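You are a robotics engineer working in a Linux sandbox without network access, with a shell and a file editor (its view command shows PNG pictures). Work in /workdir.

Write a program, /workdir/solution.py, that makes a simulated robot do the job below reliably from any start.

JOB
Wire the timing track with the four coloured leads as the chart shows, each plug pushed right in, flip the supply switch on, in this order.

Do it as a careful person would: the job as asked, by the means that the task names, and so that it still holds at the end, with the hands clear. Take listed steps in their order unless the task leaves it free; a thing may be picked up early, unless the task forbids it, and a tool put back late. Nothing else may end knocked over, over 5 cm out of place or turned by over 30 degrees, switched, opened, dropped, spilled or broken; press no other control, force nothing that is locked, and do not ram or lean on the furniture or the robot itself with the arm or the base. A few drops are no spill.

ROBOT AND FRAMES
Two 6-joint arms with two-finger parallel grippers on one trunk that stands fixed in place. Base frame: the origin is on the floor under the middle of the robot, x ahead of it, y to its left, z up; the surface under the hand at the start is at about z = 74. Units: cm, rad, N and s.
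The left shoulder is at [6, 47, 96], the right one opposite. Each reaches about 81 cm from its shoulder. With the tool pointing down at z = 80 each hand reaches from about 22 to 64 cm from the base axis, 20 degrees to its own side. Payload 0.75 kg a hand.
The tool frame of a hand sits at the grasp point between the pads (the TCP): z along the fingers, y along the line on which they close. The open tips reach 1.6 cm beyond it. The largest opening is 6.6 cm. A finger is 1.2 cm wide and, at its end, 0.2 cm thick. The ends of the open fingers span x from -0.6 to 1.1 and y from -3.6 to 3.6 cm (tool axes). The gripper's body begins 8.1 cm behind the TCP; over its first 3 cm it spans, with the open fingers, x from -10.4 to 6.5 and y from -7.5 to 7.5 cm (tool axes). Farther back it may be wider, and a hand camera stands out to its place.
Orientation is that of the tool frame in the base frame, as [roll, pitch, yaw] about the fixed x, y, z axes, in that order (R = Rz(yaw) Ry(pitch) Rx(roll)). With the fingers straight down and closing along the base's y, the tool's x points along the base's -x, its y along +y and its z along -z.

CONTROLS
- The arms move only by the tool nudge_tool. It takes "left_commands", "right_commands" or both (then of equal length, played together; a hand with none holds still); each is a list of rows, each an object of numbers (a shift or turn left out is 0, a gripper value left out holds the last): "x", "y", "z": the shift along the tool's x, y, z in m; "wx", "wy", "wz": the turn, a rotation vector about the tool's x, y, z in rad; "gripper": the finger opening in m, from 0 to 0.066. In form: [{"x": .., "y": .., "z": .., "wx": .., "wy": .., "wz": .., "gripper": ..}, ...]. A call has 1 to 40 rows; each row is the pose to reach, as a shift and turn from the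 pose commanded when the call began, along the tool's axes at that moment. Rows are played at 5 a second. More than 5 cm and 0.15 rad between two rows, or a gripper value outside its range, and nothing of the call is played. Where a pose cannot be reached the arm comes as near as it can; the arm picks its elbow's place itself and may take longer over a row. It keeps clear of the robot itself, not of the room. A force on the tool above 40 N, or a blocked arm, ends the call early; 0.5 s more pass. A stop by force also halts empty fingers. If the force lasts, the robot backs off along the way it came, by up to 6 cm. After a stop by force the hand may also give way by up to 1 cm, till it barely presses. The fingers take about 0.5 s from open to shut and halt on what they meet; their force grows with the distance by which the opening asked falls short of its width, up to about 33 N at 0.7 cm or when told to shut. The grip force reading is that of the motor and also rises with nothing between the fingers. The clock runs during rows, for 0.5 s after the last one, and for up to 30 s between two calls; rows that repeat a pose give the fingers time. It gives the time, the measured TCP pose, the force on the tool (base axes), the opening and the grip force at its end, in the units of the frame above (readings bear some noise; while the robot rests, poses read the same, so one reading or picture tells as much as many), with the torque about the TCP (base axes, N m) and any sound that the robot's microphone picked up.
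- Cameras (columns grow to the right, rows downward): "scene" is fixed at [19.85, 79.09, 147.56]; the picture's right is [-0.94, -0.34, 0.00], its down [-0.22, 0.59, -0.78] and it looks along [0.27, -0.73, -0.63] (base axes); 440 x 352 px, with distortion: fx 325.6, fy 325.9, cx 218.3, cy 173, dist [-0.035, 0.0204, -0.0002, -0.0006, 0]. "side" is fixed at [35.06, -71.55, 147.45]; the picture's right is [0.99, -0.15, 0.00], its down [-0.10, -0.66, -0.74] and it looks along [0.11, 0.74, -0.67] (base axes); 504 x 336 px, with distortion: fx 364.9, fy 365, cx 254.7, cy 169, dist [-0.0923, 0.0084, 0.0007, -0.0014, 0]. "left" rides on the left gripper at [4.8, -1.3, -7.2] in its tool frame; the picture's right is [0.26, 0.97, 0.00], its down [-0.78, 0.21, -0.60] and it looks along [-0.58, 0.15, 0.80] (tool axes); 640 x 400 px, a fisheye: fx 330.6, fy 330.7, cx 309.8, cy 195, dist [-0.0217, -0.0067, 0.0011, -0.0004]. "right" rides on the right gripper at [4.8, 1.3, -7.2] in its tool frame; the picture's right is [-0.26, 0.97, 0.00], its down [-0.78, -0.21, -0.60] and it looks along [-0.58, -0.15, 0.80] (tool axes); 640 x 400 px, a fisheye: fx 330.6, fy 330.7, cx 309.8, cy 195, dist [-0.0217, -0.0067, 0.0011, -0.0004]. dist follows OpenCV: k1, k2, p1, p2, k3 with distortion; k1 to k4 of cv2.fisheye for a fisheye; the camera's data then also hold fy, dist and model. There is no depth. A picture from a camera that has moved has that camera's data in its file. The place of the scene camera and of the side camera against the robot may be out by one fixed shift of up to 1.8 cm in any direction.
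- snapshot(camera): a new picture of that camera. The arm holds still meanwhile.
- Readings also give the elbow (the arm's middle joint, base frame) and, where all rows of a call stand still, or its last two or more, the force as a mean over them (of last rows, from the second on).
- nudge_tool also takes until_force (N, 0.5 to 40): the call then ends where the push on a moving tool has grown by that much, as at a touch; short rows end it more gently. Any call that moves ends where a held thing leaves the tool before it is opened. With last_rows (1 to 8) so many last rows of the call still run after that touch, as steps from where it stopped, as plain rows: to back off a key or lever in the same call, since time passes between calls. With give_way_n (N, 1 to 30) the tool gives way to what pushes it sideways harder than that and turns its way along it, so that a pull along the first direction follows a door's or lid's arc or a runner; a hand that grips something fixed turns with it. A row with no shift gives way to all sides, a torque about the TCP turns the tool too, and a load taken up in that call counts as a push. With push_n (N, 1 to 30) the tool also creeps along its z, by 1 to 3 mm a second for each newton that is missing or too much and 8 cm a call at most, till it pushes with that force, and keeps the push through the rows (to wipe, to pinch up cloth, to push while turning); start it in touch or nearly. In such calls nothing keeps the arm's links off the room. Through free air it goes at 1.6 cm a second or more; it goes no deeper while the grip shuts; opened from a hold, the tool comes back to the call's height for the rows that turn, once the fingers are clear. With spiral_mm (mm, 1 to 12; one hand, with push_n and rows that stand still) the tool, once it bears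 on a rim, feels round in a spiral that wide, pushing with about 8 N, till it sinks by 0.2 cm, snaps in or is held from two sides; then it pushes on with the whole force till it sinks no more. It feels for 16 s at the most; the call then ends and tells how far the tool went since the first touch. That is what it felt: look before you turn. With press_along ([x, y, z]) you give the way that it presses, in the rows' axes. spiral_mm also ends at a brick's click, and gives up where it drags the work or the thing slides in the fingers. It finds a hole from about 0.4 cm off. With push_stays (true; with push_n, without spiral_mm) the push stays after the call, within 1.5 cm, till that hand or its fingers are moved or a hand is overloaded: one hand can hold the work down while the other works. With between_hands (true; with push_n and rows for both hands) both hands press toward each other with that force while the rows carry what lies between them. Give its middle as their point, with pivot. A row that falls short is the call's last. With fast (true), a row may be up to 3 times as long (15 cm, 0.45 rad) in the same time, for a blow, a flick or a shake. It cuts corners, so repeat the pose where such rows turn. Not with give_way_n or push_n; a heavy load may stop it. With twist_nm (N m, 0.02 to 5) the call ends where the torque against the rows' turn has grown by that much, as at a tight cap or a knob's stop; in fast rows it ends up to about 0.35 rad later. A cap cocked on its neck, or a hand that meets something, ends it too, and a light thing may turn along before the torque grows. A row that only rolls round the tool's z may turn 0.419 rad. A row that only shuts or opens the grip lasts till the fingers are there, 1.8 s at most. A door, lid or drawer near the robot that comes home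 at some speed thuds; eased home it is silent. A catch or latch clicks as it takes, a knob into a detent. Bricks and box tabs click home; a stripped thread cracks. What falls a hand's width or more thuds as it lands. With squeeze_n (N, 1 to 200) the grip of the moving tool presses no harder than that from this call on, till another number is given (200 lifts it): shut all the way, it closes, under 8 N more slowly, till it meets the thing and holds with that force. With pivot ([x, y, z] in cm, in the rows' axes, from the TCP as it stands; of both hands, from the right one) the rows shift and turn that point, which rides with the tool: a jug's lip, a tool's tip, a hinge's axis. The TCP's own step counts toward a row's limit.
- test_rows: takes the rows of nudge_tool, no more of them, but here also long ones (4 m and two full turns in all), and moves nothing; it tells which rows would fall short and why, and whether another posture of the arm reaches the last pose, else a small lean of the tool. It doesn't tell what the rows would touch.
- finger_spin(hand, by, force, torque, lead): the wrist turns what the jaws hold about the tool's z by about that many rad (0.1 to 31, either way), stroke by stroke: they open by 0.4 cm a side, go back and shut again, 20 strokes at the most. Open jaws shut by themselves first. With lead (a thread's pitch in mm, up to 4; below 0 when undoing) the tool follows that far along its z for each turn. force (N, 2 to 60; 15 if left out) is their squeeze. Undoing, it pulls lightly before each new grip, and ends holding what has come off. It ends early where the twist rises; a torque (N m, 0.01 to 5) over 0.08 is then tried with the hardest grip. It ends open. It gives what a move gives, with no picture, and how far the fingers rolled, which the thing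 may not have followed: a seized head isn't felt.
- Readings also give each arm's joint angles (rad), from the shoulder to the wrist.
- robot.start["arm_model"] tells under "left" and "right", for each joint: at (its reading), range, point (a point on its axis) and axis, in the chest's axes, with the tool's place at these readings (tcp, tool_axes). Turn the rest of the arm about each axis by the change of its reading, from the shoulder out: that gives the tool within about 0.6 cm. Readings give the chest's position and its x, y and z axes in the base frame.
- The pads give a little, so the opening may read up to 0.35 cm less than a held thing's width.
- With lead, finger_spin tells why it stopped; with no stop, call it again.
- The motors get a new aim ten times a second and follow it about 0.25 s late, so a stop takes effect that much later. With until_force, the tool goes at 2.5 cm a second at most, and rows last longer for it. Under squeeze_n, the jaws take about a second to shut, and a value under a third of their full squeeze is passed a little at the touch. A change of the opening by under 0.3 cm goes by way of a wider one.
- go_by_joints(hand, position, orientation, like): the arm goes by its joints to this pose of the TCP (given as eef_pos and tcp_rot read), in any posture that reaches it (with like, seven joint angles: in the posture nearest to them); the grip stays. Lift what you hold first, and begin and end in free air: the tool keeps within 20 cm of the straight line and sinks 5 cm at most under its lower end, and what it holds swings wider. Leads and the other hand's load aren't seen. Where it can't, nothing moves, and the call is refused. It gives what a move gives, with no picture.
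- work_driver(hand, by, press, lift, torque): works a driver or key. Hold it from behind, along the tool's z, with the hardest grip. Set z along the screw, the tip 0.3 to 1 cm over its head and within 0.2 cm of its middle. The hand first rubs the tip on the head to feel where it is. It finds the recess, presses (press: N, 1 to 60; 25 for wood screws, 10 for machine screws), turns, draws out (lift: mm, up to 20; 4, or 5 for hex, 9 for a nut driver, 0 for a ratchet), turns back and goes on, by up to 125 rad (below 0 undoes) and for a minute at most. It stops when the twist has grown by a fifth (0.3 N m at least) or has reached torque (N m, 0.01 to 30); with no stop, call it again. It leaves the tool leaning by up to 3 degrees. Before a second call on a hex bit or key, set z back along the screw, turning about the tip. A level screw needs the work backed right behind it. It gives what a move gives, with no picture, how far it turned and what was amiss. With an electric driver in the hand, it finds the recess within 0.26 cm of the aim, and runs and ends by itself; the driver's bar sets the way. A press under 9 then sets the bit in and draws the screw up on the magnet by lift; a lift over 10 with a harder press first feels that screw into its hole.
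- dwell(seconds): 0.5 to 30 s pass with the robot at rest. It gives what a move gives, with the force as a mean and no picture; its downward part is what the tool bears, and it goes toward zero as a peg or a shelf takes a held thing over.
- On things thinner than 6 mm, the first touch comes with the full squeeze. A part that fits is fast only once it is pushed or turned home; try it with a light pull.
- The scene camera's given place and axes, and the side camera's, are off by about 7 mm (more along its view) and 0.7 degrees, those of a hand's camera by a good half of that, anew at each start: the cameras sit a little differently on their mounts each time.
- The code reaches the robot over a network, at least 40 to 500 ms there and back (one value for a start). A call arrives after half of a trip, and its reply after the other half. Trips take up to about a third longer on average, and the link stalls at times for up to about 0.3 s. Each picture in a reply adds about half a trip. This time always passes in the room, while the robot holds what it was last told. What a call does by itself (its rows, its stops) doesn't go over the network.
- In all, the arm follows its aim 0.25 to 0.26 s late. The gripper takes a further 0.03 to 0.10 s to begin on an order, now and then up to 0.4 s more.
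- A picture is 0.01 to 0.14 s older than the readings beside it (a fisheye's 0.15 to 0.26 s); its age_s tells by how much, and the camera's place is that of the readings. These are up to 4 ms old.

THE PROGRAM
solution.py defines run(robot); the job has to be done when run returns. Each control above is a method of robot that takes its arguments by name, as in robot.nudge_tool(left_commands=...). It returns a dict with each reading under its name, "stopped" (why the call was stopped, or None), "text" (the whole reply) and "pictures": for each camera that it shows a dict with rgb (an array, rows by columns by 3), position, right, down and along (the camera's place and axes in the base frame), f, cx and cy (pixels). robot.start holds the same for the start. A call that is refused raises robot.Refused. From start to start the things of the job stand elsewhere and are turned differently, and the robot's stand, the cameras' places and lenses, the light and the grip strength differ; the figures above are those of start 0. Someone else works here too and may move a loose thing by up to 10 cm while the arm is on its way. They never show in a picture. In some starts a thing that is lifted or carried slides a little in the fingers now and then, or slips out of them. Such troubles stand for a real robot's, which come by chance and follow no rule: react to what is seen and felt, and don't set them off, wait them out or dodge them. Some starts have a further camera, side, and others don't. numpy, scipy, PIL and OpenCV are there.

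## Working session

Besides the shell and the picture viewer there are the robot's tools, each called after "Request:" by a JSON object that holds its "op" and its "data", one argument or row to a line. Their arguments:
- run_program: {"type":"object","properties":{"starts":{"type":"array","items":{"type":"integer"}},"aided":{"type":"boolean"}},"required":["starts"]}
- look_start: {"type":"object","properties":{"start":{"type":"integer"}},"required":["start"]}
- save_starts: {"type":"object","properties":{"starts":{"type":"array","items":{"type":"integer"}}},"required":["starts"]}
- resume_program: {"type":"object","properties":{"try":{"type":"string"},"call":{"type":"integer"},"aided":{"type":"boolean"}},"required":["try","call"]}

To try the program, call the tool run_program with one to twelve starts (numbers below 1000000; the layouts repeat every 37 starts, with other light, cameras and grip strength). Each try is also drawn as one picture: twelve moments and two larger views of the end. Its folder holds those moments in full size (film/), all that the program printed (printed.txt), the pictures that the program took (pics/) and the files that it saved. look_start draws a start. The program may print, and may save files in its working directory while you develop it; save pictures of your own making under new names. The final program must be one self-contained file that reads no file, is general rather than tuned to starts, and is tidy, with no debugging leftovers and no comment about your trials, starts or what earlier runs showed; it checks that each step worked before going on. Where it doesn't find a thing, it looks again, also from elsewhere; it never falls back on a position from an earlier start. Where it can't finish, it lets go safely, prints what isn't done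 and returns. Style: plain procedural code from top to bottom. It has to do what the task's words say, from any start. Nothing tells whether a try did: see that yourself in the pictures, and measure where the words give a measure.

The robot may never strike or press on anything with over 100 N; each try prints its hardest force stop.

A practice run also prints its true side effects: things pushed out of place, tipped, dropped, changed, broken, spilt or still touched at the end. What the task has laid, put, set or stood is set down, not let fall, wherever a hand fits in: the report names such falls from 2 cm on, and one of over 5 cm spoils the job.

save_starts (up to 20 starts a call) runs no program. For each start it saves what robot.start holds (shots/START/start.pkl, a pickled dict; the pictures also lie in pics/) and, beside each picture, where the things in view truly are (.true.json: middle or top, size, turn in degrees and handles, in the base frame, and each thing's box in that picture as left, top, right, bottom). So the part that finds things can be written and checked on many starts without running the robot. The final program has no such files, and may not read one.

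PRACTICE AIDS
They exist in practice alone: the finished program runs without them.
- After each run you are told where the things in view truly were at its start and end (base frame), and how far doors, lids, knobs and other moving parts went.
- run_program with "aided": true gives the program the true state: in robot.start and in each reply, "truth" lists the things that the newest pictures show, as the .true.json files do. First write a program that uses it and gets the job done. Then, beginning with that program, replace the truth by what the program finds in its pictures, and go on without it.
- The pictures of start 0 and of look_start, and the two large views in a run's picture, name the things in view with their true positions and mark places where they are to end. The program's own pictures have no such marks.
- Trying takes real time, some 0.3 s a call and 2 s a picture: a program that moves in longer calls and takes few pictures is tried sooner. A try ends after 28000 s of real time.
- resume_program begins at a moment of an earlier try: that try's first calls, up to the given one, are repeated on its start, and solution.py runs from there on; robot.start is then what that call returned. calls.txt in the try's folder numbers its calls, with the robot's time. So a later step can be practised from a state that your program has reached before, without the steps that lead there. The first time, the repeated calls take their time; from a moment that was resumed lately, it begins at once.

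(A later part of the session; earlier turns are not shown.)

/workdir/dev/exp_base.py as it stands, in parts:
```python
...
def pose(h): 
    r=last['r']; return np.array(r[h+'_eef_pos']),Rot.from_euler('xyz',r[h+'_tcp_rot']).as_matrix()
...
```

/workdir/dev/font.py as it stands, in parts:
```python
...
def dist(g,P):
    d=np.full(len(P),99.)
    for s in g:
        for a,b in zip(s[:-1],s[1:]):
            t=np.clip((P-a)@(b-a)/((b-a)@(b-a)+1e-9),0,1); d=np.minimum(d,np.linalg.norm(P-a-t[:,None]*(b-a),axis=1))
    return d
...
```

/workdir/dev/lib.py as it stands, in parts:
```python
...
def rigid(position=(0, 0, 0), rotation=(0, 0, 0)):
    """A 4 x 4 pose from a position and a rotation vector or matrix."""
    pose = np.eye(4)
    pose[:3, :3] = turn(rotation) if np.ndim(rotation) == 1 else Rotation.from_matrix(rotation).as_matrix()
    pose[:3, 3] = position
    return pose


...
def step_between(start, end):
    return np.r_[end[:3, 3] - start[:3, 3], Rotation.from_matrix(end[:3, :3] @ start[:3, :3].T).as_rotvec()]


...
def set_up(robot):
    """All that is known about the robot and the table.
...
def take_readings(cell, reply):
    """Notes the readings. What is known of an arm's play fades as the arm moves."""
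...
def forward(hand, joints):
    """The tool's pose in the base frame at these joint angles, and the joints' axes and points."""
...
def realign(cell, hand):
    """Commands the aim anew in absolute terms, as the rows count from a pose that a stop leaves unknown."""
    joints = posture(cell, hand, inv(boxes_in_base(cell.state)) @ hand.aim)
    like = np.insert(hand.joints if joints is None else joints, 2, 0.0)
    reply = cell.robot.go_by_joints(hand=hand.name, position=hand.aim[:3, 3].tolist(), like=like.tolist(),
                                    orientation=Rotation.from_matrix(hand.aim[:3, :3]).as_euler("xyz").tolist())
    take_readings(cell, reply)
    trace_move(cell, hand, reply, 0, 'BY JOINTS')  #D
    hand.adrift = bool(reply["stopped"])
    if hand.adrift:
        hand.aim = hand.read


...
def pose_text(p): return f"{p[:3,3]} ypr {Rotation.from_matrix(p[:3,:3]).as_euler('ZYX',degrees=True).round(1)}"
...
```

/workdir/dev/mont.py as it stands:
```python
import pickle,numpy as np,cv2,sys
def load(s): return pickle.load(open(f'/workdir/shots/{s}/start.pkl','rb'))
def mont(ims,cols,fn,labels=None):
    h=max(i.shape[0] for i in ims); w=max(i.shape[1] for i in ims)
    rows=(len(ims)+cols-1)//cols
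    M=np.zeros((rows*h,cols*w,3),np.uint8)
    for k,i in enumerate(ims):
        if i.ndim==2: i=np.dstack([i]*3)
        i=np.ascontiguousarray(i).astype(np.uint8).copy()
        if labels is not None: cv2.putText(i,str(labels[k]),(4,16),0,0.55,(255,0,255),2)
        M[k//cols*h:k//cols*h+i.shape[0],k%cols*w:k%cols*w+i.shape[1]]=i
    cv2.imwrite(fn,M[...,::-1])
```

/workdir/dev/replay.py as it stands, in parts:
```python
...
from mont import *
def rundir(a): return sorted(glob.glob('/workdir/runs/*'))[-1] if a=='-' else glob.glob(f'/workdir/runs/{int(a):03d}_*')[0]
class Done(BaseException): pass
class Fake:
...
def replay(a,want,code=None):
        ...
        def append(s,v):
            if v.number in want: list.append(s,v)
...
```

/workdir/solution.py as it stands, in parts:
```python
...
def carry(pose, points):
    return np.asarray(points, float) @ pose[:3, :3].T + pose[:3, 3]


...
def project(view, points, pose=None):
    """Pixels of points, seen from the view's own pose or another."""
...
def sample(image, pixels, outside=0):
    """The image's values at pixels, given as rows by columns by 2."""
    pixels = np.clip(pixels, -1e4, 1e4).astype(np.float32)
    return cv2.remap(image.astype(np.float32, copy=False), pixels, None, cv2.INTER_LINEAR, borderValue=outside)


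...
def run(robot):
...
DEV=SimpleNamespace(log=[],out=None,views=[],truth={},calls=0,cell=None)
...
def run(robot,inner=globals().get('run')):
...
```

```bash
cd /workdir; grep -hE "STEP|SETBACK|RESULT|BIAS|gap|END|state|REFUSED" runs/009_start{0,26}/trace.txt | cut -c1-200; grep -A12 -m2 STEP runs/009_start26/trace.txt | cut -c1-250 | tail -12;  grep -B8 -m2 SETBACK runs/009_start26/trace.txt | cut -c1-250
```

```text
 22 STEP START plug_in left 0.35 START -0.00
 42 RESULT START left True True
 44 BIAS START [ 0.09  0.01 -0.02]
 47 gap START -0.05 1.00
 56 STEP DC OUT plug_in right 0.35 DC OUT 0.00
 79 RESULT DC OUT right True True
 81 SETBACK DC OUT the plug has shifted in the fingers
100 STEP FINISH plug_in right 0.35 FINISH 0.00
121 RESULT FINISH right True True
123 BIAS FINISH [ 0.08 -0.01 -0.04]
126 gap FINISH -0.03 1.00
135 STEP SPLIT plug_in left 0.35 SPLIT -0.00
159 RESULT SPLIT left True False
169 RESULT SPLIT left True True
171 BIAS SPLIT [ 0.11 -0.   -0.1 ]
174 gap SPLIT -0.02 1.00
183 STEP DC IN plug_in right 0.35 DC IN 0.42
204 RESULT DC IN right True True
206 SETBACK DC IN the plug has shifted in the fingers
225 STEP 3 plug_in left 0.35 3 -0.00
237 SETBACK 3 the left hand was stopped: stopped in row 2 (left hand): the force on the tool passed its limit at 40 N (the readings are from after the stop); the commanded pose is now the measured one
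249 STEP 1 pull_clear left [-12.21  14.95   0.2 ] ypr [-72.2   0.    0. ] 0.10 0.00 [-16.21  22.95   0.2 ] ypr [-72.2   0.    0. ]
262 SETBACK 1 the left hand was stopped: stopped in row 1 (left hand): the force on the tool passed its limit at 40 N (the readings are from after the stop); the commanded pose is now the measured one
276 STEP 3 plug_in left 0.35 3 -0.00
298 RESULT 3 left False False
308 RESULT 3 left True True
310 BIAS 3 [ 0.07  0.01 -0.06]
313 gap 3 0.01 0.97
322 STEP 2 pull_clear left [-6.42 22.49  0.2 ] ypr [91.6  0.   0. ] 0.10 0.00 [-12.42  20.49   0.2 ] ypr [91.6  0.   0. ]
349 STEP 2 pull_clear left [-10.91  21.7    0.2 ] ypr [-76.9   0.    0. ] 0.10 0.00 [-8.91 17.7   0.2 ] ypr [-76.9   0.    0. ]
367 SETBACK 2 the left hand was stopped: stopped in row 1 (left hand): the force on the tool passed its limit at 42 N (the readings are from after the stop); the commanded pose is now the measured one
379 STEP 1 plug_in left 0.35 1 -0.00
402 RESULT 1 left False False
411 RESULT 1 left False False
420 RESULT 1 left False False
422 SETBACK 1 the plug doesn't go into 1
434 END real 911 cpu 23 sim 577.70
434 state [ 55.   -12.94  74.19   0.01] [-1.2 -0.6  0.2  3.1  1.2 -6.3] [ 1.1 -0.1 -0.1 -2.4 -0.7  1.7] [ 4.7  -1.64 -7.27] [ 4.66  1.09 -7.34]
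 22 STEP DC OUT plug_in right 0.35 DC OUT 0.00
 48 SETBACK DC OUT the fingers don't come down astride the lead
 59 STEP FINISH plug_in right 0.35 FINISH 0.00
 83 RESULT FINISH right True True
 85 BIAS FINISH [-0.03 -0.   -0.04]
 88 gap FINISH 0.01 1.00
 97 STEP SPLIT plug_in left 0.35 SPLIT -0.00
107 SETBACK SPLIT the left hand was stopped: stopped in row 1 (left hand): the force on the tool passed its limit at 40 N (the readings are from after the stop); the commanded pose is now the measured
121 STEP SPLIT plug_in left 0.35 SPLIT -0.00
131 SETBACK SPLIT the left hand was stopped: stopped in row 1 (left hand): the force on the tool passed its limit at 40 N (the readings are from after the stop); the commanded pose is now the measured
146 STEP SPLIT plug_in left 0.35 SPLIT -0.00
156 SETBACK SPLIT the left hand was stopped: stopped in row 1 (left hand): the force on the tool passed its limit at 40 N (the readings are from after the stop); the commanded pose is now the measured
170 STEP START pull_clear left [-2.12 32.45  0.2 ] ypr [-105.3    0.     0. ] 0.10 0.25 [-16.12  20.45   0.2 ] ypr [-105.3    0.     0. ]
182 SETBACK START the left hand was stopped: stopped in row 1 (left hand): the force on the tool passed its limit at 40 N (the readings are from after the stop); the commanded pose is now the measured
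196 STEP SPLIT plug_in left 0.35 SPLIT -0.00
206 SETBACK SPLIT the left hand was stopped: stopped in row 1 (left hand): the force on the tool passed its limit at 40 N (the readings are from after the stop); the commanded pose is now the measured
210 END real 359 cpu 13 sim 281.80
210 state [54.71 -7.37 73.88  0.02] [-1.7  0.1 -0.1  3.4  3.4 -0.3] [ 0.5 -0.3  0.5  1.1 -2.  -4.2] [ 5.31 -1.26 -7.84] [ 4.84  1.46 -7.45]
 60   mv l 3 tip [-16.34  41.46  28.24] yaw -15 lag [-0.3  -0.03 -0.8 ] F [-6.  1. -3.] w 6.62   
 61   mv r 18 tip [-6.03 -9.21  5.45] yaw -104 lag [-0.47 -1.09 -1.03] F [-14. -12.   2.] w 2.72   
 62   loc 0 [] [0. 0. 0.] [0. 0. 0.]
 62 sight [ -6.11 -10.86   0.58] ypr [-105.5    0.9   -0.2]
 63   mv r 3 tip [ -6.58 -11.83   0.4 ] yaw -105 lag [-0.44 -0.95 -1.58] F [10.  8. -3.] w 2.72   
 64   loc 0 [] [0. 0. 0.] [0. 0. 0.]
 64 match 0.89
 64 sight [ -6.15 -10.87   0.64] ypr [-105.4   -0.2   -3.1]
 65   mv r 4 tip [ -5.95 -11.28   1.03] yaw -106 lag [-0.24 -1.37 -0.85] F [-8. -6.  2.] w 2.72   
 66   mv r 2 tip [ -5.97 -11.28   0.68] yaw -106 lag [-0.25 -1.37 -0.85] F [-13. -10.   4.] w 2.72   
 67   mv r 2 tip [ -5.89 -11.25   0.37] yaw -106 lag [-0.18 -1.34 -0.81] F [-10.  -8.   3.] w 2.72   
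 68   mv r 2 tip [ -5.87 -11.24   0.36] yaw -106 lag [-0.16 -1.34 -0.47] F [-14. -10.   7.] w 2.73   
 44   mv r 2 tip [-13.51 -16.52   0.37] yaw -91 lag [-0.38 -1.53 -0.03] F [-10.  -9.  13.] w 2.66   
 45   mv r 2 tip [-13.49 -16.52   0.36] yaw -91 lag [-0.36 -1.53  0.31] F [-12.  -9.  18.] w 2.61   
 46   mv r 2 tip [-13.48 -16.52   0.35] yaw -91 lag [-0.35 -1.52  0.65] F [-16. -11.  25.] w 2.56   
 47   loc 0 [] [0. 0. 0.] [0. 0. 0.]
 47 match 0.91
 47 sight [-13.21 -15.65   0.59] ypr [-90.2  -0.4  -1.2]
 47 miss [ 0.87 -0.26 -0.25]
 48   mv r 4 tip [-13.71 -16.58   2.57] yaw -90 lag [-0.56 -1.58 -1.61] F [ 2.  1. -5.] w 2.69   
 48 SETBACK DC OUT the fingers don't come down astride the lead
--
103   mv l 5 tip [-24.64  42.94   0.22] yaw 90 lag [-0.19 -0.14  0.01] F [-2. -1. 10.] w 2.67   
104   mv l 2 tip [-24.6   42.95   0.2 ] yaw 90 lag [-0.16 -0.14  0.34] F [-4. -1. 20.] w 2.66   
105   mv l 2 tip [-24.55  42.93   0.19] yaw 90 lag [-0.12 -0.17  0.68] F [-6. -1. 32.] w 2.80   
106   loc 0 [] [0. 0. 0.] [0. 0. 0.]
106 match 0.95
106 sight [-24.69  42.9    0.52] ypr [89.9  0.9  2.1]
106 miss [ 0.04 -0.15 -0.32]
107   mv l 3 tip [-25.12  42.98   0.24] yaw 90 lag [-0.64 -0.1   0.71] F [-2. -3.  9.] w 2.42  stopped in row 1 (left hand): the force on the tool passed its limit at 40 N (the readings are from after the stop); the commanded pose is now the measured
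107 SETBACK SPLIT the left hand was stopped: stopped in row 1 (left hand): the force on the tool passed its limit at 40 N (the readings are from after the stop); the commanded pose is now the measured one
```

```bash
cd /workdir; cat > dev/tr <<'E'
#!/bin/bash
# tr RUNPREFIX from to [grep]
awk -v a=$2 -v b=$3 '$1+0>=a && $1+0<=b' /workdir/runs/$1/trace.txt | grep -E "${4:-.}" | sed -E 's/ +/ /g; s/\[ /[/g; s/ \]/]/g' | cut -c1-190
E
chmod +x dev/tr; sed -i "s|else glob.glob(f'/workdir/runs/{int(a):03d}_\*')\[0\]|else glob.glob('/workdir/runs/'+a)[0]|" dev/replay.py; dev/tr 009_start0 292 313; dev/tr 009_start0 396 420 "tip err|load|loc"; dev/tr 009_start0 152 160; python3 dev/replay.py 009_start0 76,78,81,201,203,296,298,305,307,400,402,409,411,418,420,153,155 "240,130,160,200,2"
```

```text
292 loc 2 [] [-0.02 0.03 0.08] [-0. -0.1 0.1]
292 load [1.13 0.04 -1.83] ypr [0.2 20.7 -1.] 0.88 at [-5.19 19.29 2.64] ypr [0.4 1.6 0.1]
293 mv l 9 tip [-5.38 18.3 3.68] yaw -1 lag [-0.71 0.3 -1.26] F [-10. 11. 2.] w 1.08 ['stops so far: 2, the hardest at 40 N']
293 tip err [-2.36 -0.27 -0.01] 2.20
294 mv l 5 tip [-4.41 18.46 3.76] yaw -1 lag [-0.65 0.33 -1.23] F [-11. 12. 2.] w 1.08 ['stops so far: 2, the hardest at 40 N']
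294 tip err [-1.39 -0.12 0.07] 1.40
295 mv l 4 tip [-3.78 18.45 3.6] yaw -1 lag [-0.62 0.27 -1.25] F [-11. 12. 3.] w 1.08 ['stops so far: 2, the hardest at 40 N']
295 tip err [-0.76 -0.12 -0.09] 0.70
296 loc 4 [] [0.09 0.02 -0.04] [0. 0.1 0.3]
296 load [1.15 0.05 -1.82] ypr [0.3 20.5 -0.2] 0.90 at [-2.06 18.51 3.89] ypr [0.2 -0. 0.9]
297 mv l 6 tip [-2.81 18.44 3.58] yaw -1 lag [-1.12 0.17 -1.46] F [-19. 17. 4.] w 1.08 ['stops so far: 2, the hardest at 40 N']
297 tip err [0.22 -0.13 -0.12] -0.60
298 loc 7 ['1'] [0.04 -0. 0.01] [-0. 0.1 -0.]
298 load [1.13 0.05 -1.8] ypr [0.5 20.7 0.5] 0.98 at [-1.16 18.47 3.91] ypr [0.3 0.6 2.]
298 RESULT 3 left False False
299 mv l 4 tip [-5.07 18.96 2.44] yaw -1 lag [-0.44 0.65 -2.61] F [12. -13. -4.] w 1.08 ['stops so far: 2, the hardest at 40 N']
300 mv l 8 tip [-6.45 18.96 2.5] yaw -1 lag [-0.59 0.36 -1.18] F [-7. 9. 2.] w 1.08 ['stops so far: 2, the hardest at 40 N']
301 loc 3 [] [-0.01 -0.02 0.04] [0. -0.1 -0.]
301 load [1.1 0.02 -1.77] ypr [0.2 21.3 -0.4] 0.89 at [-4.88 18.93 2.85] ypr [-0. 1.8 2.6]
302 mv l 7 tip [-5.22 18.44 3.63] yaw -2 lag [-0.65 0.2 -1.24] F [-10. 12. 2.] w 1.08 ['stops so far: 2, the hardest at 40 N']
302 tip err [-2.26 -0.17 0.] 2.20
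303 mv l 4 tip [-4.37 18.6 3.62] yaw -2 lag [-0.64 0.29 -1.3] F [-11. 12. 2.] w 1.08 ['stops so far: 2, the hardest at 40 N']
303 tip err [-1.4 -0.01 -0.01] 1.40
304 mv l 4 tip [-3.73 18.53 3.7] yaw -2 lag [-0.66 0.23 -1.24] F [-11. 14. 2.] w 1.08 ['stops so far: 2, the hardest at 40 N']
304 tip err [-0.76 -0.09 0.07] 0.70
305 loc 5 [] [0.02 0.01 -0.01] [0. 0. 0.]
305 load [1.13 0.04 -1.81] ypr [0.3 20.8 1.1] 0.90 at [-2.1 18.55 4.03] ypr [-0.1 -0.5 4.2]
306 mv l 6 tip [-2.59 18.59 3.58] yaw -1 lag [-0.87 0.24 -1.5] F [-14. 15. 2.] w 1.08 ['stops so far: 2, the hardest at 40 N']
306 tip err [0.42 0.01 -0.09] -0.60
307 loc 6 ['1'] [0.02 0.02 -0.] [-0.1 0.2 -0.]
307 load [1.13 0.04 -1.79] ypr [0.2 20.6 0.2] 0.90 at [-0.97 18.62 3.92] ypr [-0. 0.1 3.3]
308 mv l 6 tip [-1.49 18.59 3.61] yaw -2 lag [-1.23 0.25 -1.48] F [-22. 21. 5.] w 1.08 ['heard: snap', 'stops so far: 2, the hardest at 40 N']
308 RESULT 3 left True True
309 mv l 3 tip [-1.5 18.6 3.57] yaw -2 lag [-0.34 0.26 -1.51] F [10. -12. 2.] w 1.08 ['stops so far: 2, the hardest at 40 N']
310 loc 5 ['1'] [0.03 0.01 0.] [0. 0.1 0.1]
310 load [1.08 0.03 -1.75] ypr [0.5 21.2 1.5] 0.95 at [0.07 18.61 3.94] ypr [0. 0.4 4.3]
310 BIAS 3 [0.07 0.01 -0.06]
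311 mv l 3 tip [-1.57 18.65 3.36] yaw -2 lag [-0.43 0.3 -1.73] F [8. -9. -1.] w 2.67 ['stops so far: 2, the hardest at 40 N']
312 mv l 5 tip [-3.52 18.54 8.16] yaw -2 lag [-0.2 0.48 -2.51] F [13. -14. -3.] w 2.67 ['stops so far: 2, the hardest at 40 N']
313 loc 16 ['2', '1'] [0.02 0.03 0.01] [0.1 -0.3 0.]
313 gap 3 0.01 0.97
396 loc 9 [] [0.02 0.04 -0.02] [-0. -0.3 -0.1]
396 load [1.03 -0.03 -1.66] ypr [-1.1 20.5 6.7] 0.75 at [-5.51 28.61 2.93] ypr [-1.5 1.3 8.]
397 tip err [-2.22 -0.13 -0.04] 2.20
398 tip err [-1.3 -0.04 0.02] 1.40
399 tip err [-0.74 -0.1 -0.07] 0.70
400 loc 10 [] [-0.01 -0.01 0.] [0. 0. 0.]
400 load [1.03 -0.03 -1.63] ypr [-0.9 20.1 7.1] 0.75 at [-2.16 28.09 3.96] ypr [0.5 -0.2 8.4]
401 tip err [0.07 -0.26 -0.29] -0.60
402 loc 10 [] [-0.02 -0.03 -0.02] [0. -0. 0.]
402 load [1.02 -0.04 -1.61] ypr [-1. 20. 6.7] 0.78 at [-1.36 27.9 3.71] ypr [0.2 0.4 8.2]
405 loc 8 [] [0.01 0.02 0.02] [0. -0.1 -0.]
405 load [0.99 -0.03 -1.59] ypr [-0.5 21. 9.4] 0.70 at [-4.98 28.54 3.09] ypr [0.5 1.8 12.3]
406 tip err [-2.17 -0.08 -0.07] 2.20
407 tip err [-1.42 0.04 -0.09] 1.40
408 tip err [-0.71 -0.15 -0.02] 0.70
409 loc 10 [] [0. -0. -0.02] [-0. 0. 0.1]
409 load [0.99 -0.09 -1.41] ypr [-1.5 18.5 7.8] 0.82 at [-2.18 27.99 4.12] ypr [-1.3 -2.4 10.9]
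410 tip err [-0.06 -0.38 -0.26] -0.60
411 loc 8 [] [0. 0. -0.] [-0.1 -0. 0.]
411 load [1. -0.08 -1.41] ypr [-1.4 17.8 11.3] 0.76 at [-1.44 27.85 3.76] ypr [-0.3 -0.2 14.8]
414 loc 8 [] [-0.01 0.03 0.] [-0. -0.1 -0.1]
414 load [0.92 -0.03 -1.4] ypr [-0. 20.5 20.9] 0.75 at [-4.98 28.56 2.97] ypr [1.4 3.6 25.6]
415 tip err [-2.21 0.06 -0.32] 2.20
416 tip err [-1.37 -0.13 0.06] 1.40
417 tip err [-0.8 -0.14 -0.09] 0.70
418 loc 10 [] [0.04 -0.02 0.03] [-0. 0. 0.1]
418 load [0.93 -0.1 -1.28] ypr [-0.8 19.2 22.6] 0.74 at [-2.19 27.98 4.06] ypr [-1. -1.3 27.4]
419 tip err [-0.13 -0.51 -0.34] -0.60
420 loc 8 [] [-0.02 -0.02 -0.04] [-0. -0. -0.]
420 load [0.91 -0.09 -1.24] ypr [-0.6 19. 20.2] 0.72 at [-1.58 27.69 3.66] ypr [-0.2 0.3 25.]
152 mv l 4 tip [-2.43 39.44 3.64] yaw -1 lag [-0.74 0.15 -0.9] F [-9. 4. 2.] w 1.09 
152 tip err [-0.73 -0.05 -0.05] 0.70
153 loc 6 ['1'] [0.01 -0.04 -0.03] [-0. 0.1 -0.1]
153 load [1.34 0.04 -1.85] ypr [0.5 18. 0.7] 0.93 at [-0.6 39.43 3.93] ypr [-0. -1.2 1.]
154 mv l 6 tip [-1.23 39.45 3.63] yaw -0 lag [-0.83 0.13 -0.95] F [-11. 5. 3.] w 1.09 
154 tip err [0.5 -0.01 -0.09] -0.60
155 loc 4 ['1'] [0.01 0.04 -0.01] [-0. 0.2 0.]
155 load [1.33 0.04 -1.83] ypr [0.6 17.9 1.3] 0.98 at [0.59 39.52 3.9] ypr [0.3 0.2 1.6]
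156 mv l 6 tip [-0.53 39.49 3.51] yaw -1 lag [-1.5 0.15 -1.07] F [-22. 10. 9.] w 1.10 
157 mv l 2 tip [-0.48 39.51 3.45] yaw -1 lag [-1.73 0.16 -1.13] F [-26. 9. 12.] w 1.10 
158 mv l 2 tip [-0.39 39.51 3.29] yaw -1 lag [-1.93 0.17 -1.29] F [-30. 11. 13.] w 1.10 
159 mv l 2 tip [-0.34 39.48 3.17] yaw -0 lag [-2.16 0.15 -1.42] F [-32. 11. 14.] w 1.10 
159 RESULT SPLIT left True False
160 mv l 5 tip [-0.47 39.53 3.46] yaw -0 lag [0.56 0.16 -1.11] F [23. -10. -8.] w 1.10 
```

View /workdir/view/a.png

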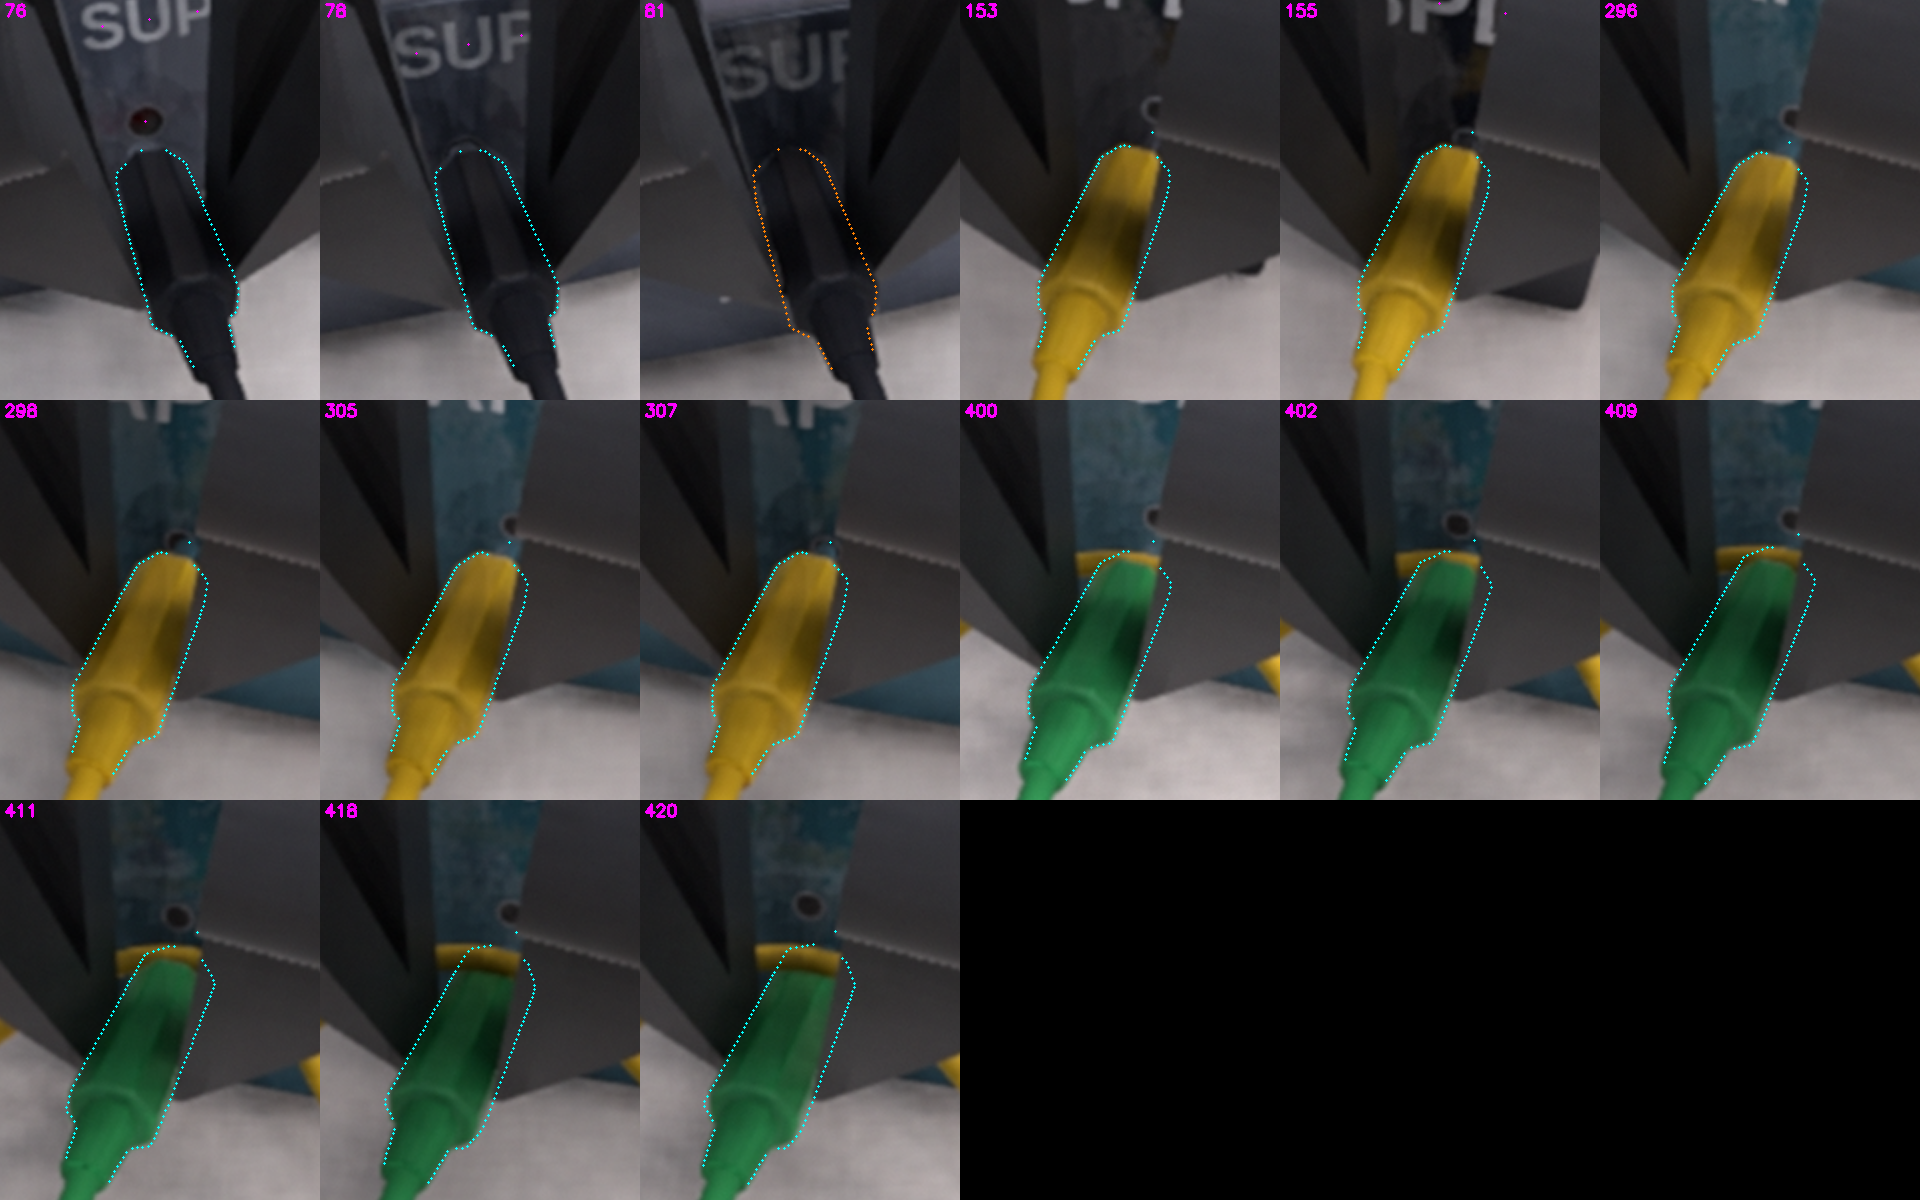

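```bash
cd /workdir; cat > dev/plans.py <<'E'
"""plans.py RUN [first,last call]: the plan of the table (true colours) at each survey"""
import sys; sys.path.insert(0,'/workdir/dev')
from replay import *
d=rundir(sys.argv[1]); os.environ['KEEP']='1'; a,b=eval(sys.argv[2]) if len(sys.argv)>2 else (0,9999)
sp=importlib.util.spec_from_file_location('m',os.environ.get('CODE') or d+'/solution.py'); m=importlib.util.module_from_spec(sp); sp.loader.exec_module(m)
import collections; m.DEV.views=collections.deque(maxlen=4); ims=[];lab=[]
cs=m.choose_step; k=float(os.environ.get('K',5))
def choose(cell,*args):
    r=cs(cell,*args); plugs=args[0] if args else cell.loose
    if m.DEV.calls<a: return r
    x,y=np.mgrid[6:-37:-1/k,62:-27:-1/k]; P=np.dstack([x,y,0*x+.3]); im=np.zeros(P.shape,np.float32); near=0*x+99
    for v in m.DEV.views:
        px=m.project(v,P); dist=np.linalg.norm(P-v.pose[:3,3],axis=2); bt=(m.sample(v.hidden,px,1)<.01)&(dist<near)&(v.pose[2,3]>20); near[bt]=dist[bt]; im[bt]=m.sample(v.balanced,px)[bt]*225
    im=np.clip(im,0,255).astype(np.uint8); Q=lambda p:(int((62-p[1])*k),int((6-p[0])*k))
    for p in plugs: cv2.circle(im,Q(m.carry(p.pose,[2,0,0])),2,(0,120,255),-1)
    if r[1]:
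        for g in r[1][2:]:
            g=getattr(g,'pose',g)
            if np.ndim(g)==2: cv2.circle(im,Q(g[:3,3]),9,(255,0,255),1)
    ims.append(im); lab.append(f'{m.DEV.calls} {r[0]} {r[1][0].__name__ if r[1] else None} {r[1][1].name if r[1] else ""}'); return r
m.choose_step=choose; os.chdir('/tmp')
try: m.run(Fake(pickle.load(open(d+'/log.pkl','rb')),b))
except Done: pass
mont(ims,min(len(ims),1950//ims[0].shape[1]),'/workdir/view/b.png',lab)
E
python3 dev/plans.py 009_start0; python3 dev/replay.py 009_start0 313,373,375,396,382,386
```

```text
Not done: a plug can't be found, reached or pushed in ['1', '2']
```

View /workdir/view/b.png

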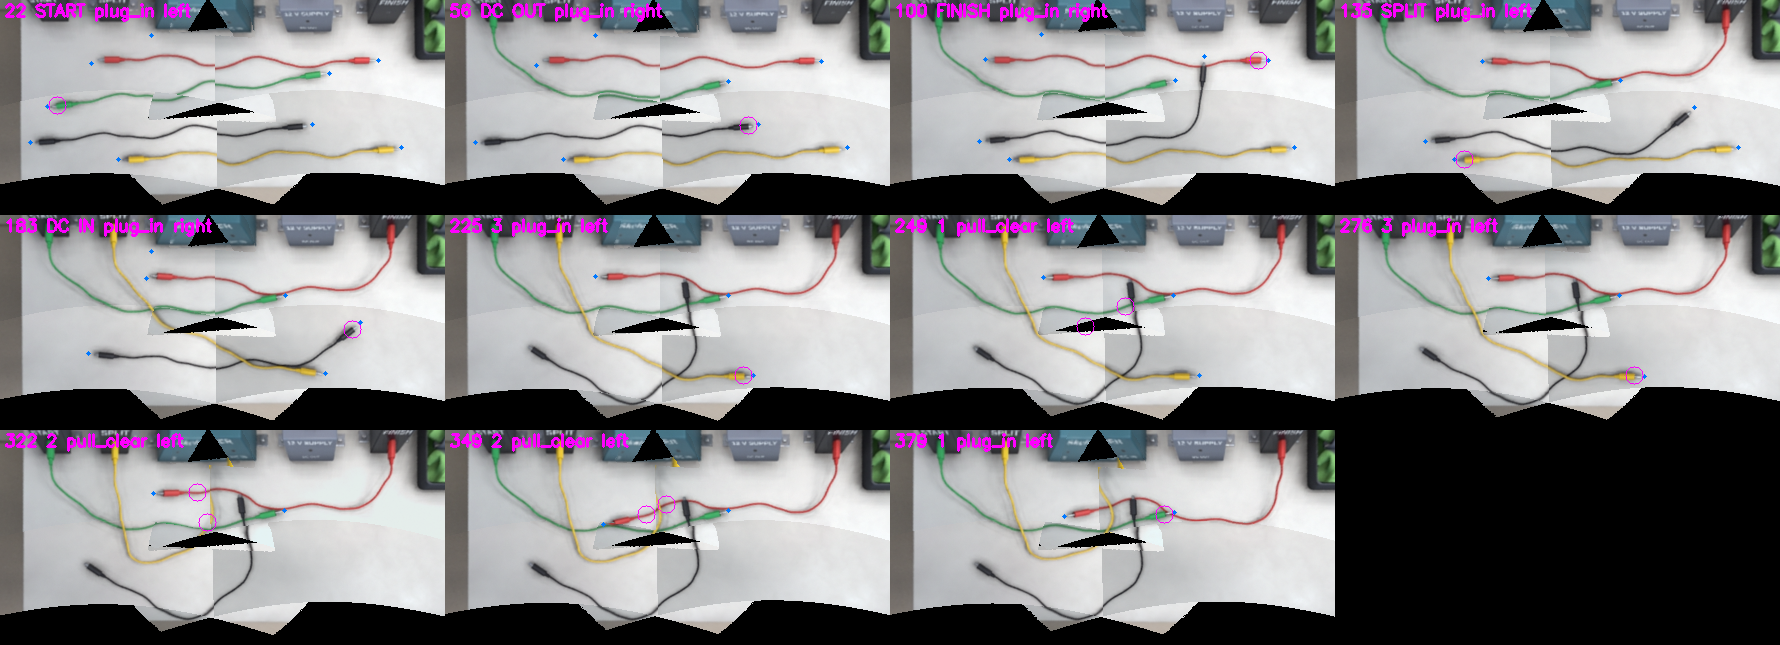

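View /workdir/view/a.png

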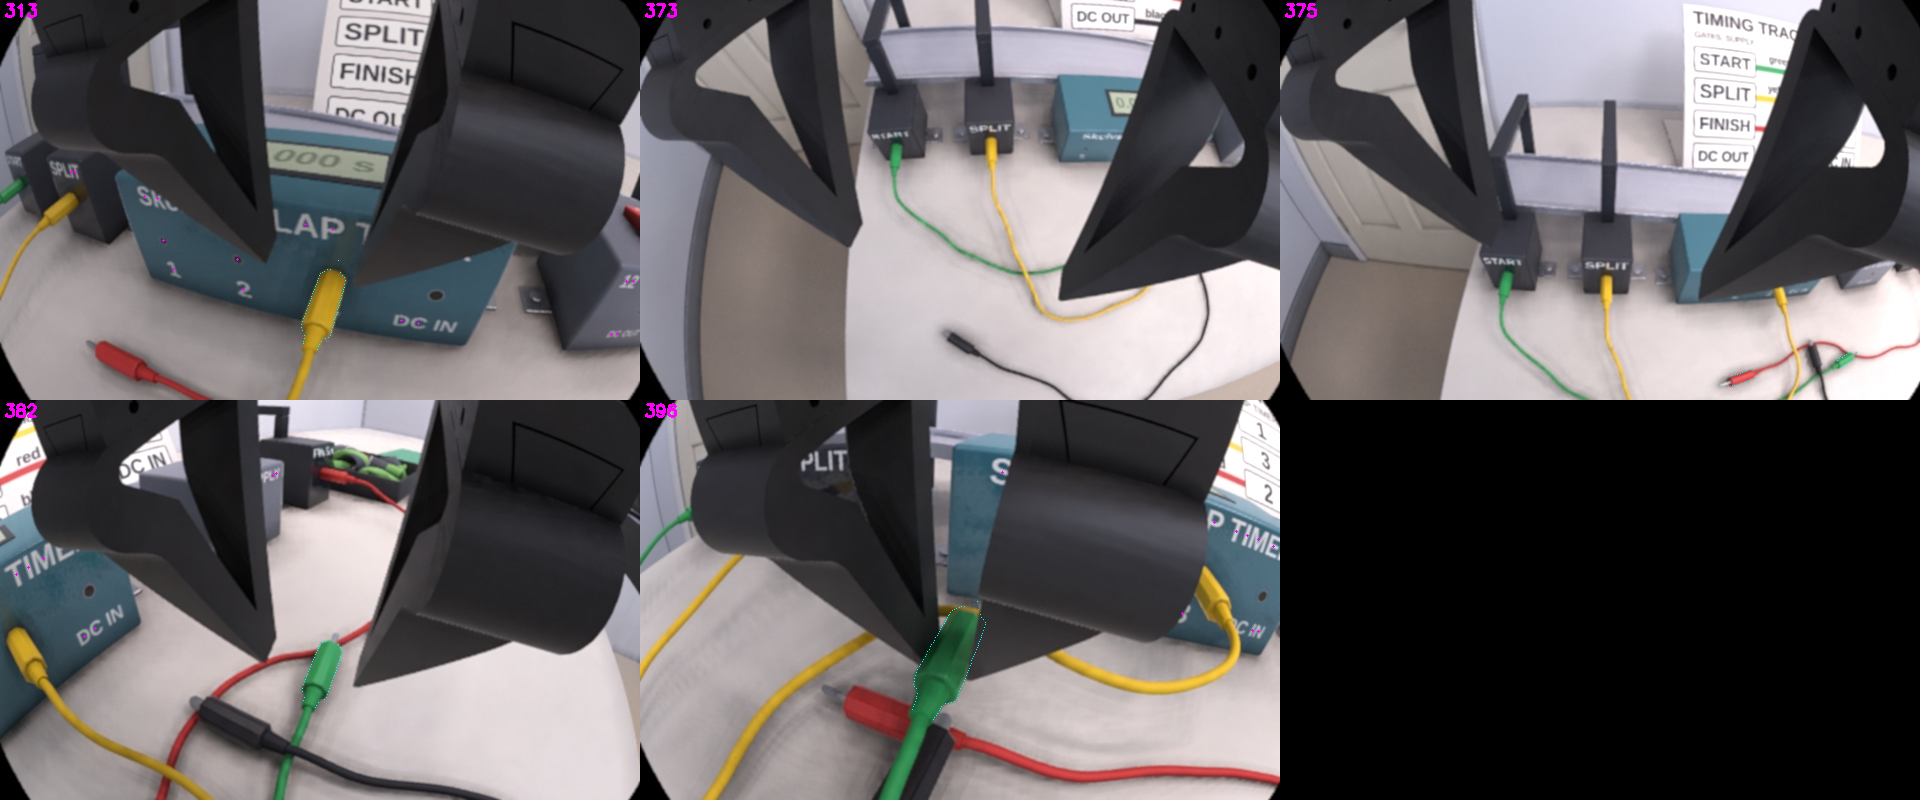

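```bash
cd /workdir/dev; cat > stiff.py <<'E'
import sys; from replay import *
from scipy.spatial.transform import Rotation
np.set_printoptions(precision=2,suppress=True,linewidth=200)
import lib
for run in sys.argv[1:]:
    L=pickle.load(open(rundir(run)+'/log.pkl','rb')); cell=lib.set_up(lib.SimpleNamespace(start=L[0][2])); D={'left':[],'right':[]}; seg=0
    for name,kw,r in L[1:]:
        if name=='snapshot': continue
        q0={h.name:h.joints for h in cell.hands}
        lib.take_readings(cell,r)
        if name=='go_by_joints': h=cell.hands[kw['hand']=='right']; h.aim=h.read; continue
        h=cell.hands['right_commands' in kw]; row=kw[h.name+'_commands'][-1]
        h.aim=h.aim@lib.rigid([100*row[k] for k in 'xyz'],[row['w'+k] for k in 'xyz'])
        if 'measured one' in r['text']: h.aim=h.read; continue
        T,ax,pt=lib.forward(h,h.joints); J=np.c_[np.cross(ax,T[:3,3]-pt)/100,ax].T
        lag=np.linalg.solve(J,lib.step_between(h.aim,h.read)/[100,100,100,1,1,1]); tau=J.T@np.r_[h.force,r[h.name+'_wrist_torque']]
        if abs(lag).max()<.15: D[h.name].append(np.r_[lag,tau,h.joints-q0[h.name]])
    for n,d in D.items():
        d=np.array(d); f=[np.polyfit(d[:,6+j],d[:,j]*1e3,1,full=True) for j in range(6)]
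        print(run,n,len(d),'mrad/Nm',np.array([x[0][0] for x in f]),'off',np.array([x[0][1] for x in f]),'res',np.array([(x[1][0]/len(d))**.5 for x in f]))
        print('    fric',[np.array([np.median(d[s*d[:,12+j]>.01,6+j]) for s in (1,-1)]) for j in range(6)])
E
python3 stiff.py 008_start0 009_start0 009_start26; python3 - <<'E'
import sys; sys.path.insert(0,'/workdir/dev')
from replay import *
L=pickle.load(open('/workdir/runs/009_start26/log.pkl','rb'))
print([l for l in [x for x in L if x[0]=='go_by_joints'][0][2]['text'].split('\n') if not l.startswith(('left','right','chest'))])
m=replay('009_start0',{219,221,223,225})
mont([np.where(v.colours['black'][...,None]&~v.hidden[...,None],[255,0,255],v.rgb)[::-1,::-1] for v in m.DEV.views[:3]],3,'/workdir/view/a.png')
for v in m.DEV.views: print([(m.pose_text(v.pose@p),round(q,2)) for c,p,q in v.fits if c=='black'])
E
```

```text
008_start0 left 32 mrad/Nm [ 7.71  4.24  3.31 29.46  4.87 16.64] off [  2.77   1.97   0.56  24.43   0.13 -13.4 ] res [4.77 7.61 4.08 8.83 8.28 6.39]
    fric [array([-0.54,  0.29]), array([0.23, 0.56]), array([-0.92,  3.01]), array([ 0.14, -0.11]), array([1.42, 0.68]), array([-0.04,  0.08])]
008_start0 right 32 mrad/Nm [ 7.24  2.23  3.08  9.54  3.32 43.74] off [ 4.95  1.88 -7.25 11.23  6.21 -2.59] res [ 5.12  8.65  6.95  5.14 10.94  4.  ]
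    fric [array([-0.6 ,  0.33]), array([0.29, 0.79]), array([-0.11,  3.39]), array([0.1 , 0.17]), array([1.53, 1.48]), array([-0.07,  0.08])]
009_start0 left 197 mrad/Nm [ 6.1   2.78  1.78 13.3   5.01 46.17] off [  0.93  13.09 -15.83  -8.69  10.1   -0.2 ] res [ 6.92 11.99 21.4   6.92 14.84  5.94]
    fric [array([0.01, 0.04]), array([0.61, 0.32]), array([-2.44,  3.17]), array([ 0.11, -0.06]), array([1.61, 0.27]), array([-0.08,  0.08])]
009_start0 right 106 mrad/Nm [ 2.62  4.03  2.36  0.65  1.66 52.4 ] off [ 1.33 15.09 -2.23 -6.8   7.85  3.43] res [ 4.9  17.53 13.88  3.69  8.94  5.69]
    fric [array([0.24, 0.12]), array([ 0.95, -0.01]), array([-3.14,  3.83]), array([ 0.06, -0.12]), array([ 2.43, -1.76]), array([-0.07,  0.09])]
009_start26 left 71 mrad/Nm [ 5.73  4.54  2.3  17.45  4.21 20.58] off [-2.37  3.11 -4.55 -2.06  6.32 -0.77] res [ 3.85  7.92  9.36  4.58 10.16  6.71]
    fric [array([-0.27,  0.21]), array([-0.71,  0.52]), array([-0.9 ,  2.41]), array([ 0.05, -0.06]), array([1.25, 0.07]), array([-0.06,  0.07])]
009_start26 right 58 mrad/Nm [ 4.95  4.6   1.2  -2.36  2.76 31.24] off [-10.37  -7.78  40.52 -13.1  -23.06   2.12] res [ 6.71  9.68 16.54  8.85 12.06  7.03]
    fric [array([-0.1 ,  0.19]), array([ 0.02, -0.01]), array([-2.62,  3.08]), array([ 0.12, -0.07]), array([ 0.09, -1.83]), array([-0.07,  0.07])]
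['t: 3.2']
[]
[]
[]
[]
```

View /workdir/view/a.png

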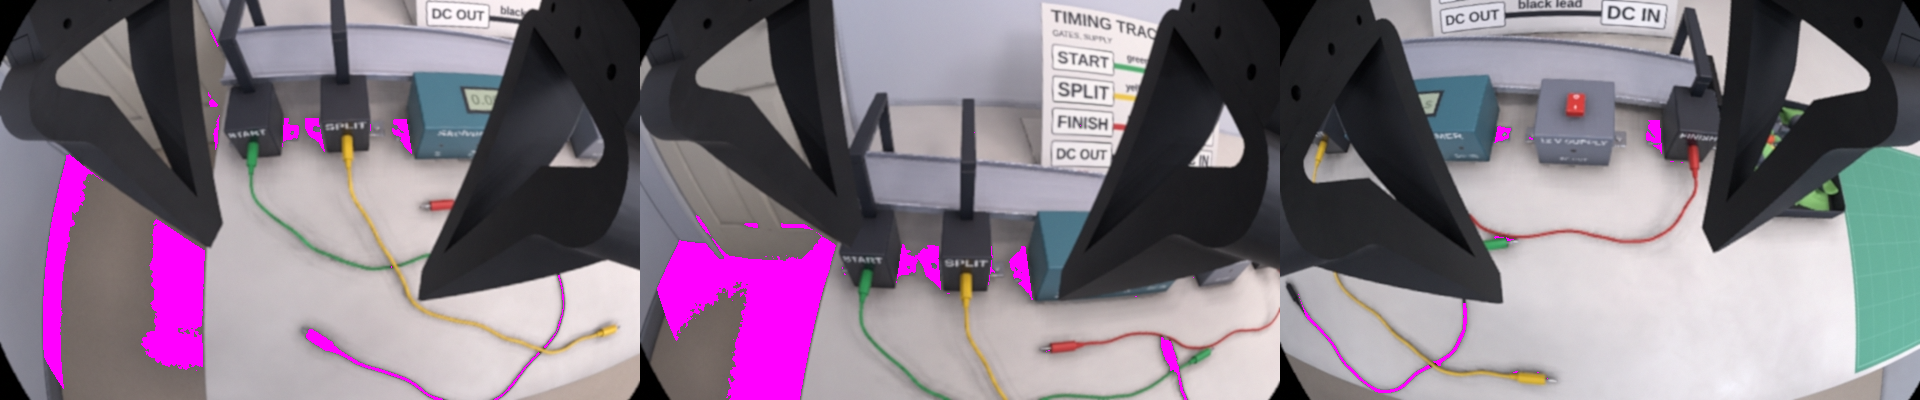

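```bash
cd /workdir && ls && wc -l src/* dev/* && cat src/a_model.py
```

```text
dev
pics
runs
shots
solution.py
src
start0
view
      188 src/a_model.py
      229 src/b_arm.py
      304 src/c_see.py
      139 src/d_plugs.py
      326 src/e_work.py
      152 src/f_plan.py
    32328 dev/ba.pkl
       58 dev/ba.py
        7 dev/build.sh
       26 dev/cam.py
       11 dev/errfit.py
       34 dev/exp_base.py
     6033 dev/fing.pkl
       34 dev/fing.py
       42 dev/fing2.py
       32 dev/fing3.py
       66 dev/font.py
        0 dev/hist
       28 dev/kin.py
       26 dev/lag.py
     1379 dev/lib.py
       12 dev/mont.py
    54279 dev/mosaic.pkl
       18 dev/mosaic.py
       24 dev/plans.py
       18 dev/plugs.py
       44 dev/replay.py
       10 dev/show.py
       21 dev/stiff.py
       23 dev/t1.py
       23 dev/t2.py
       15 dev/t3.py
       41 dev/tail.py
        3 dev/tr
       22 dev/x1.py
    95995 totalwc: dev/hist: Is a directory
```

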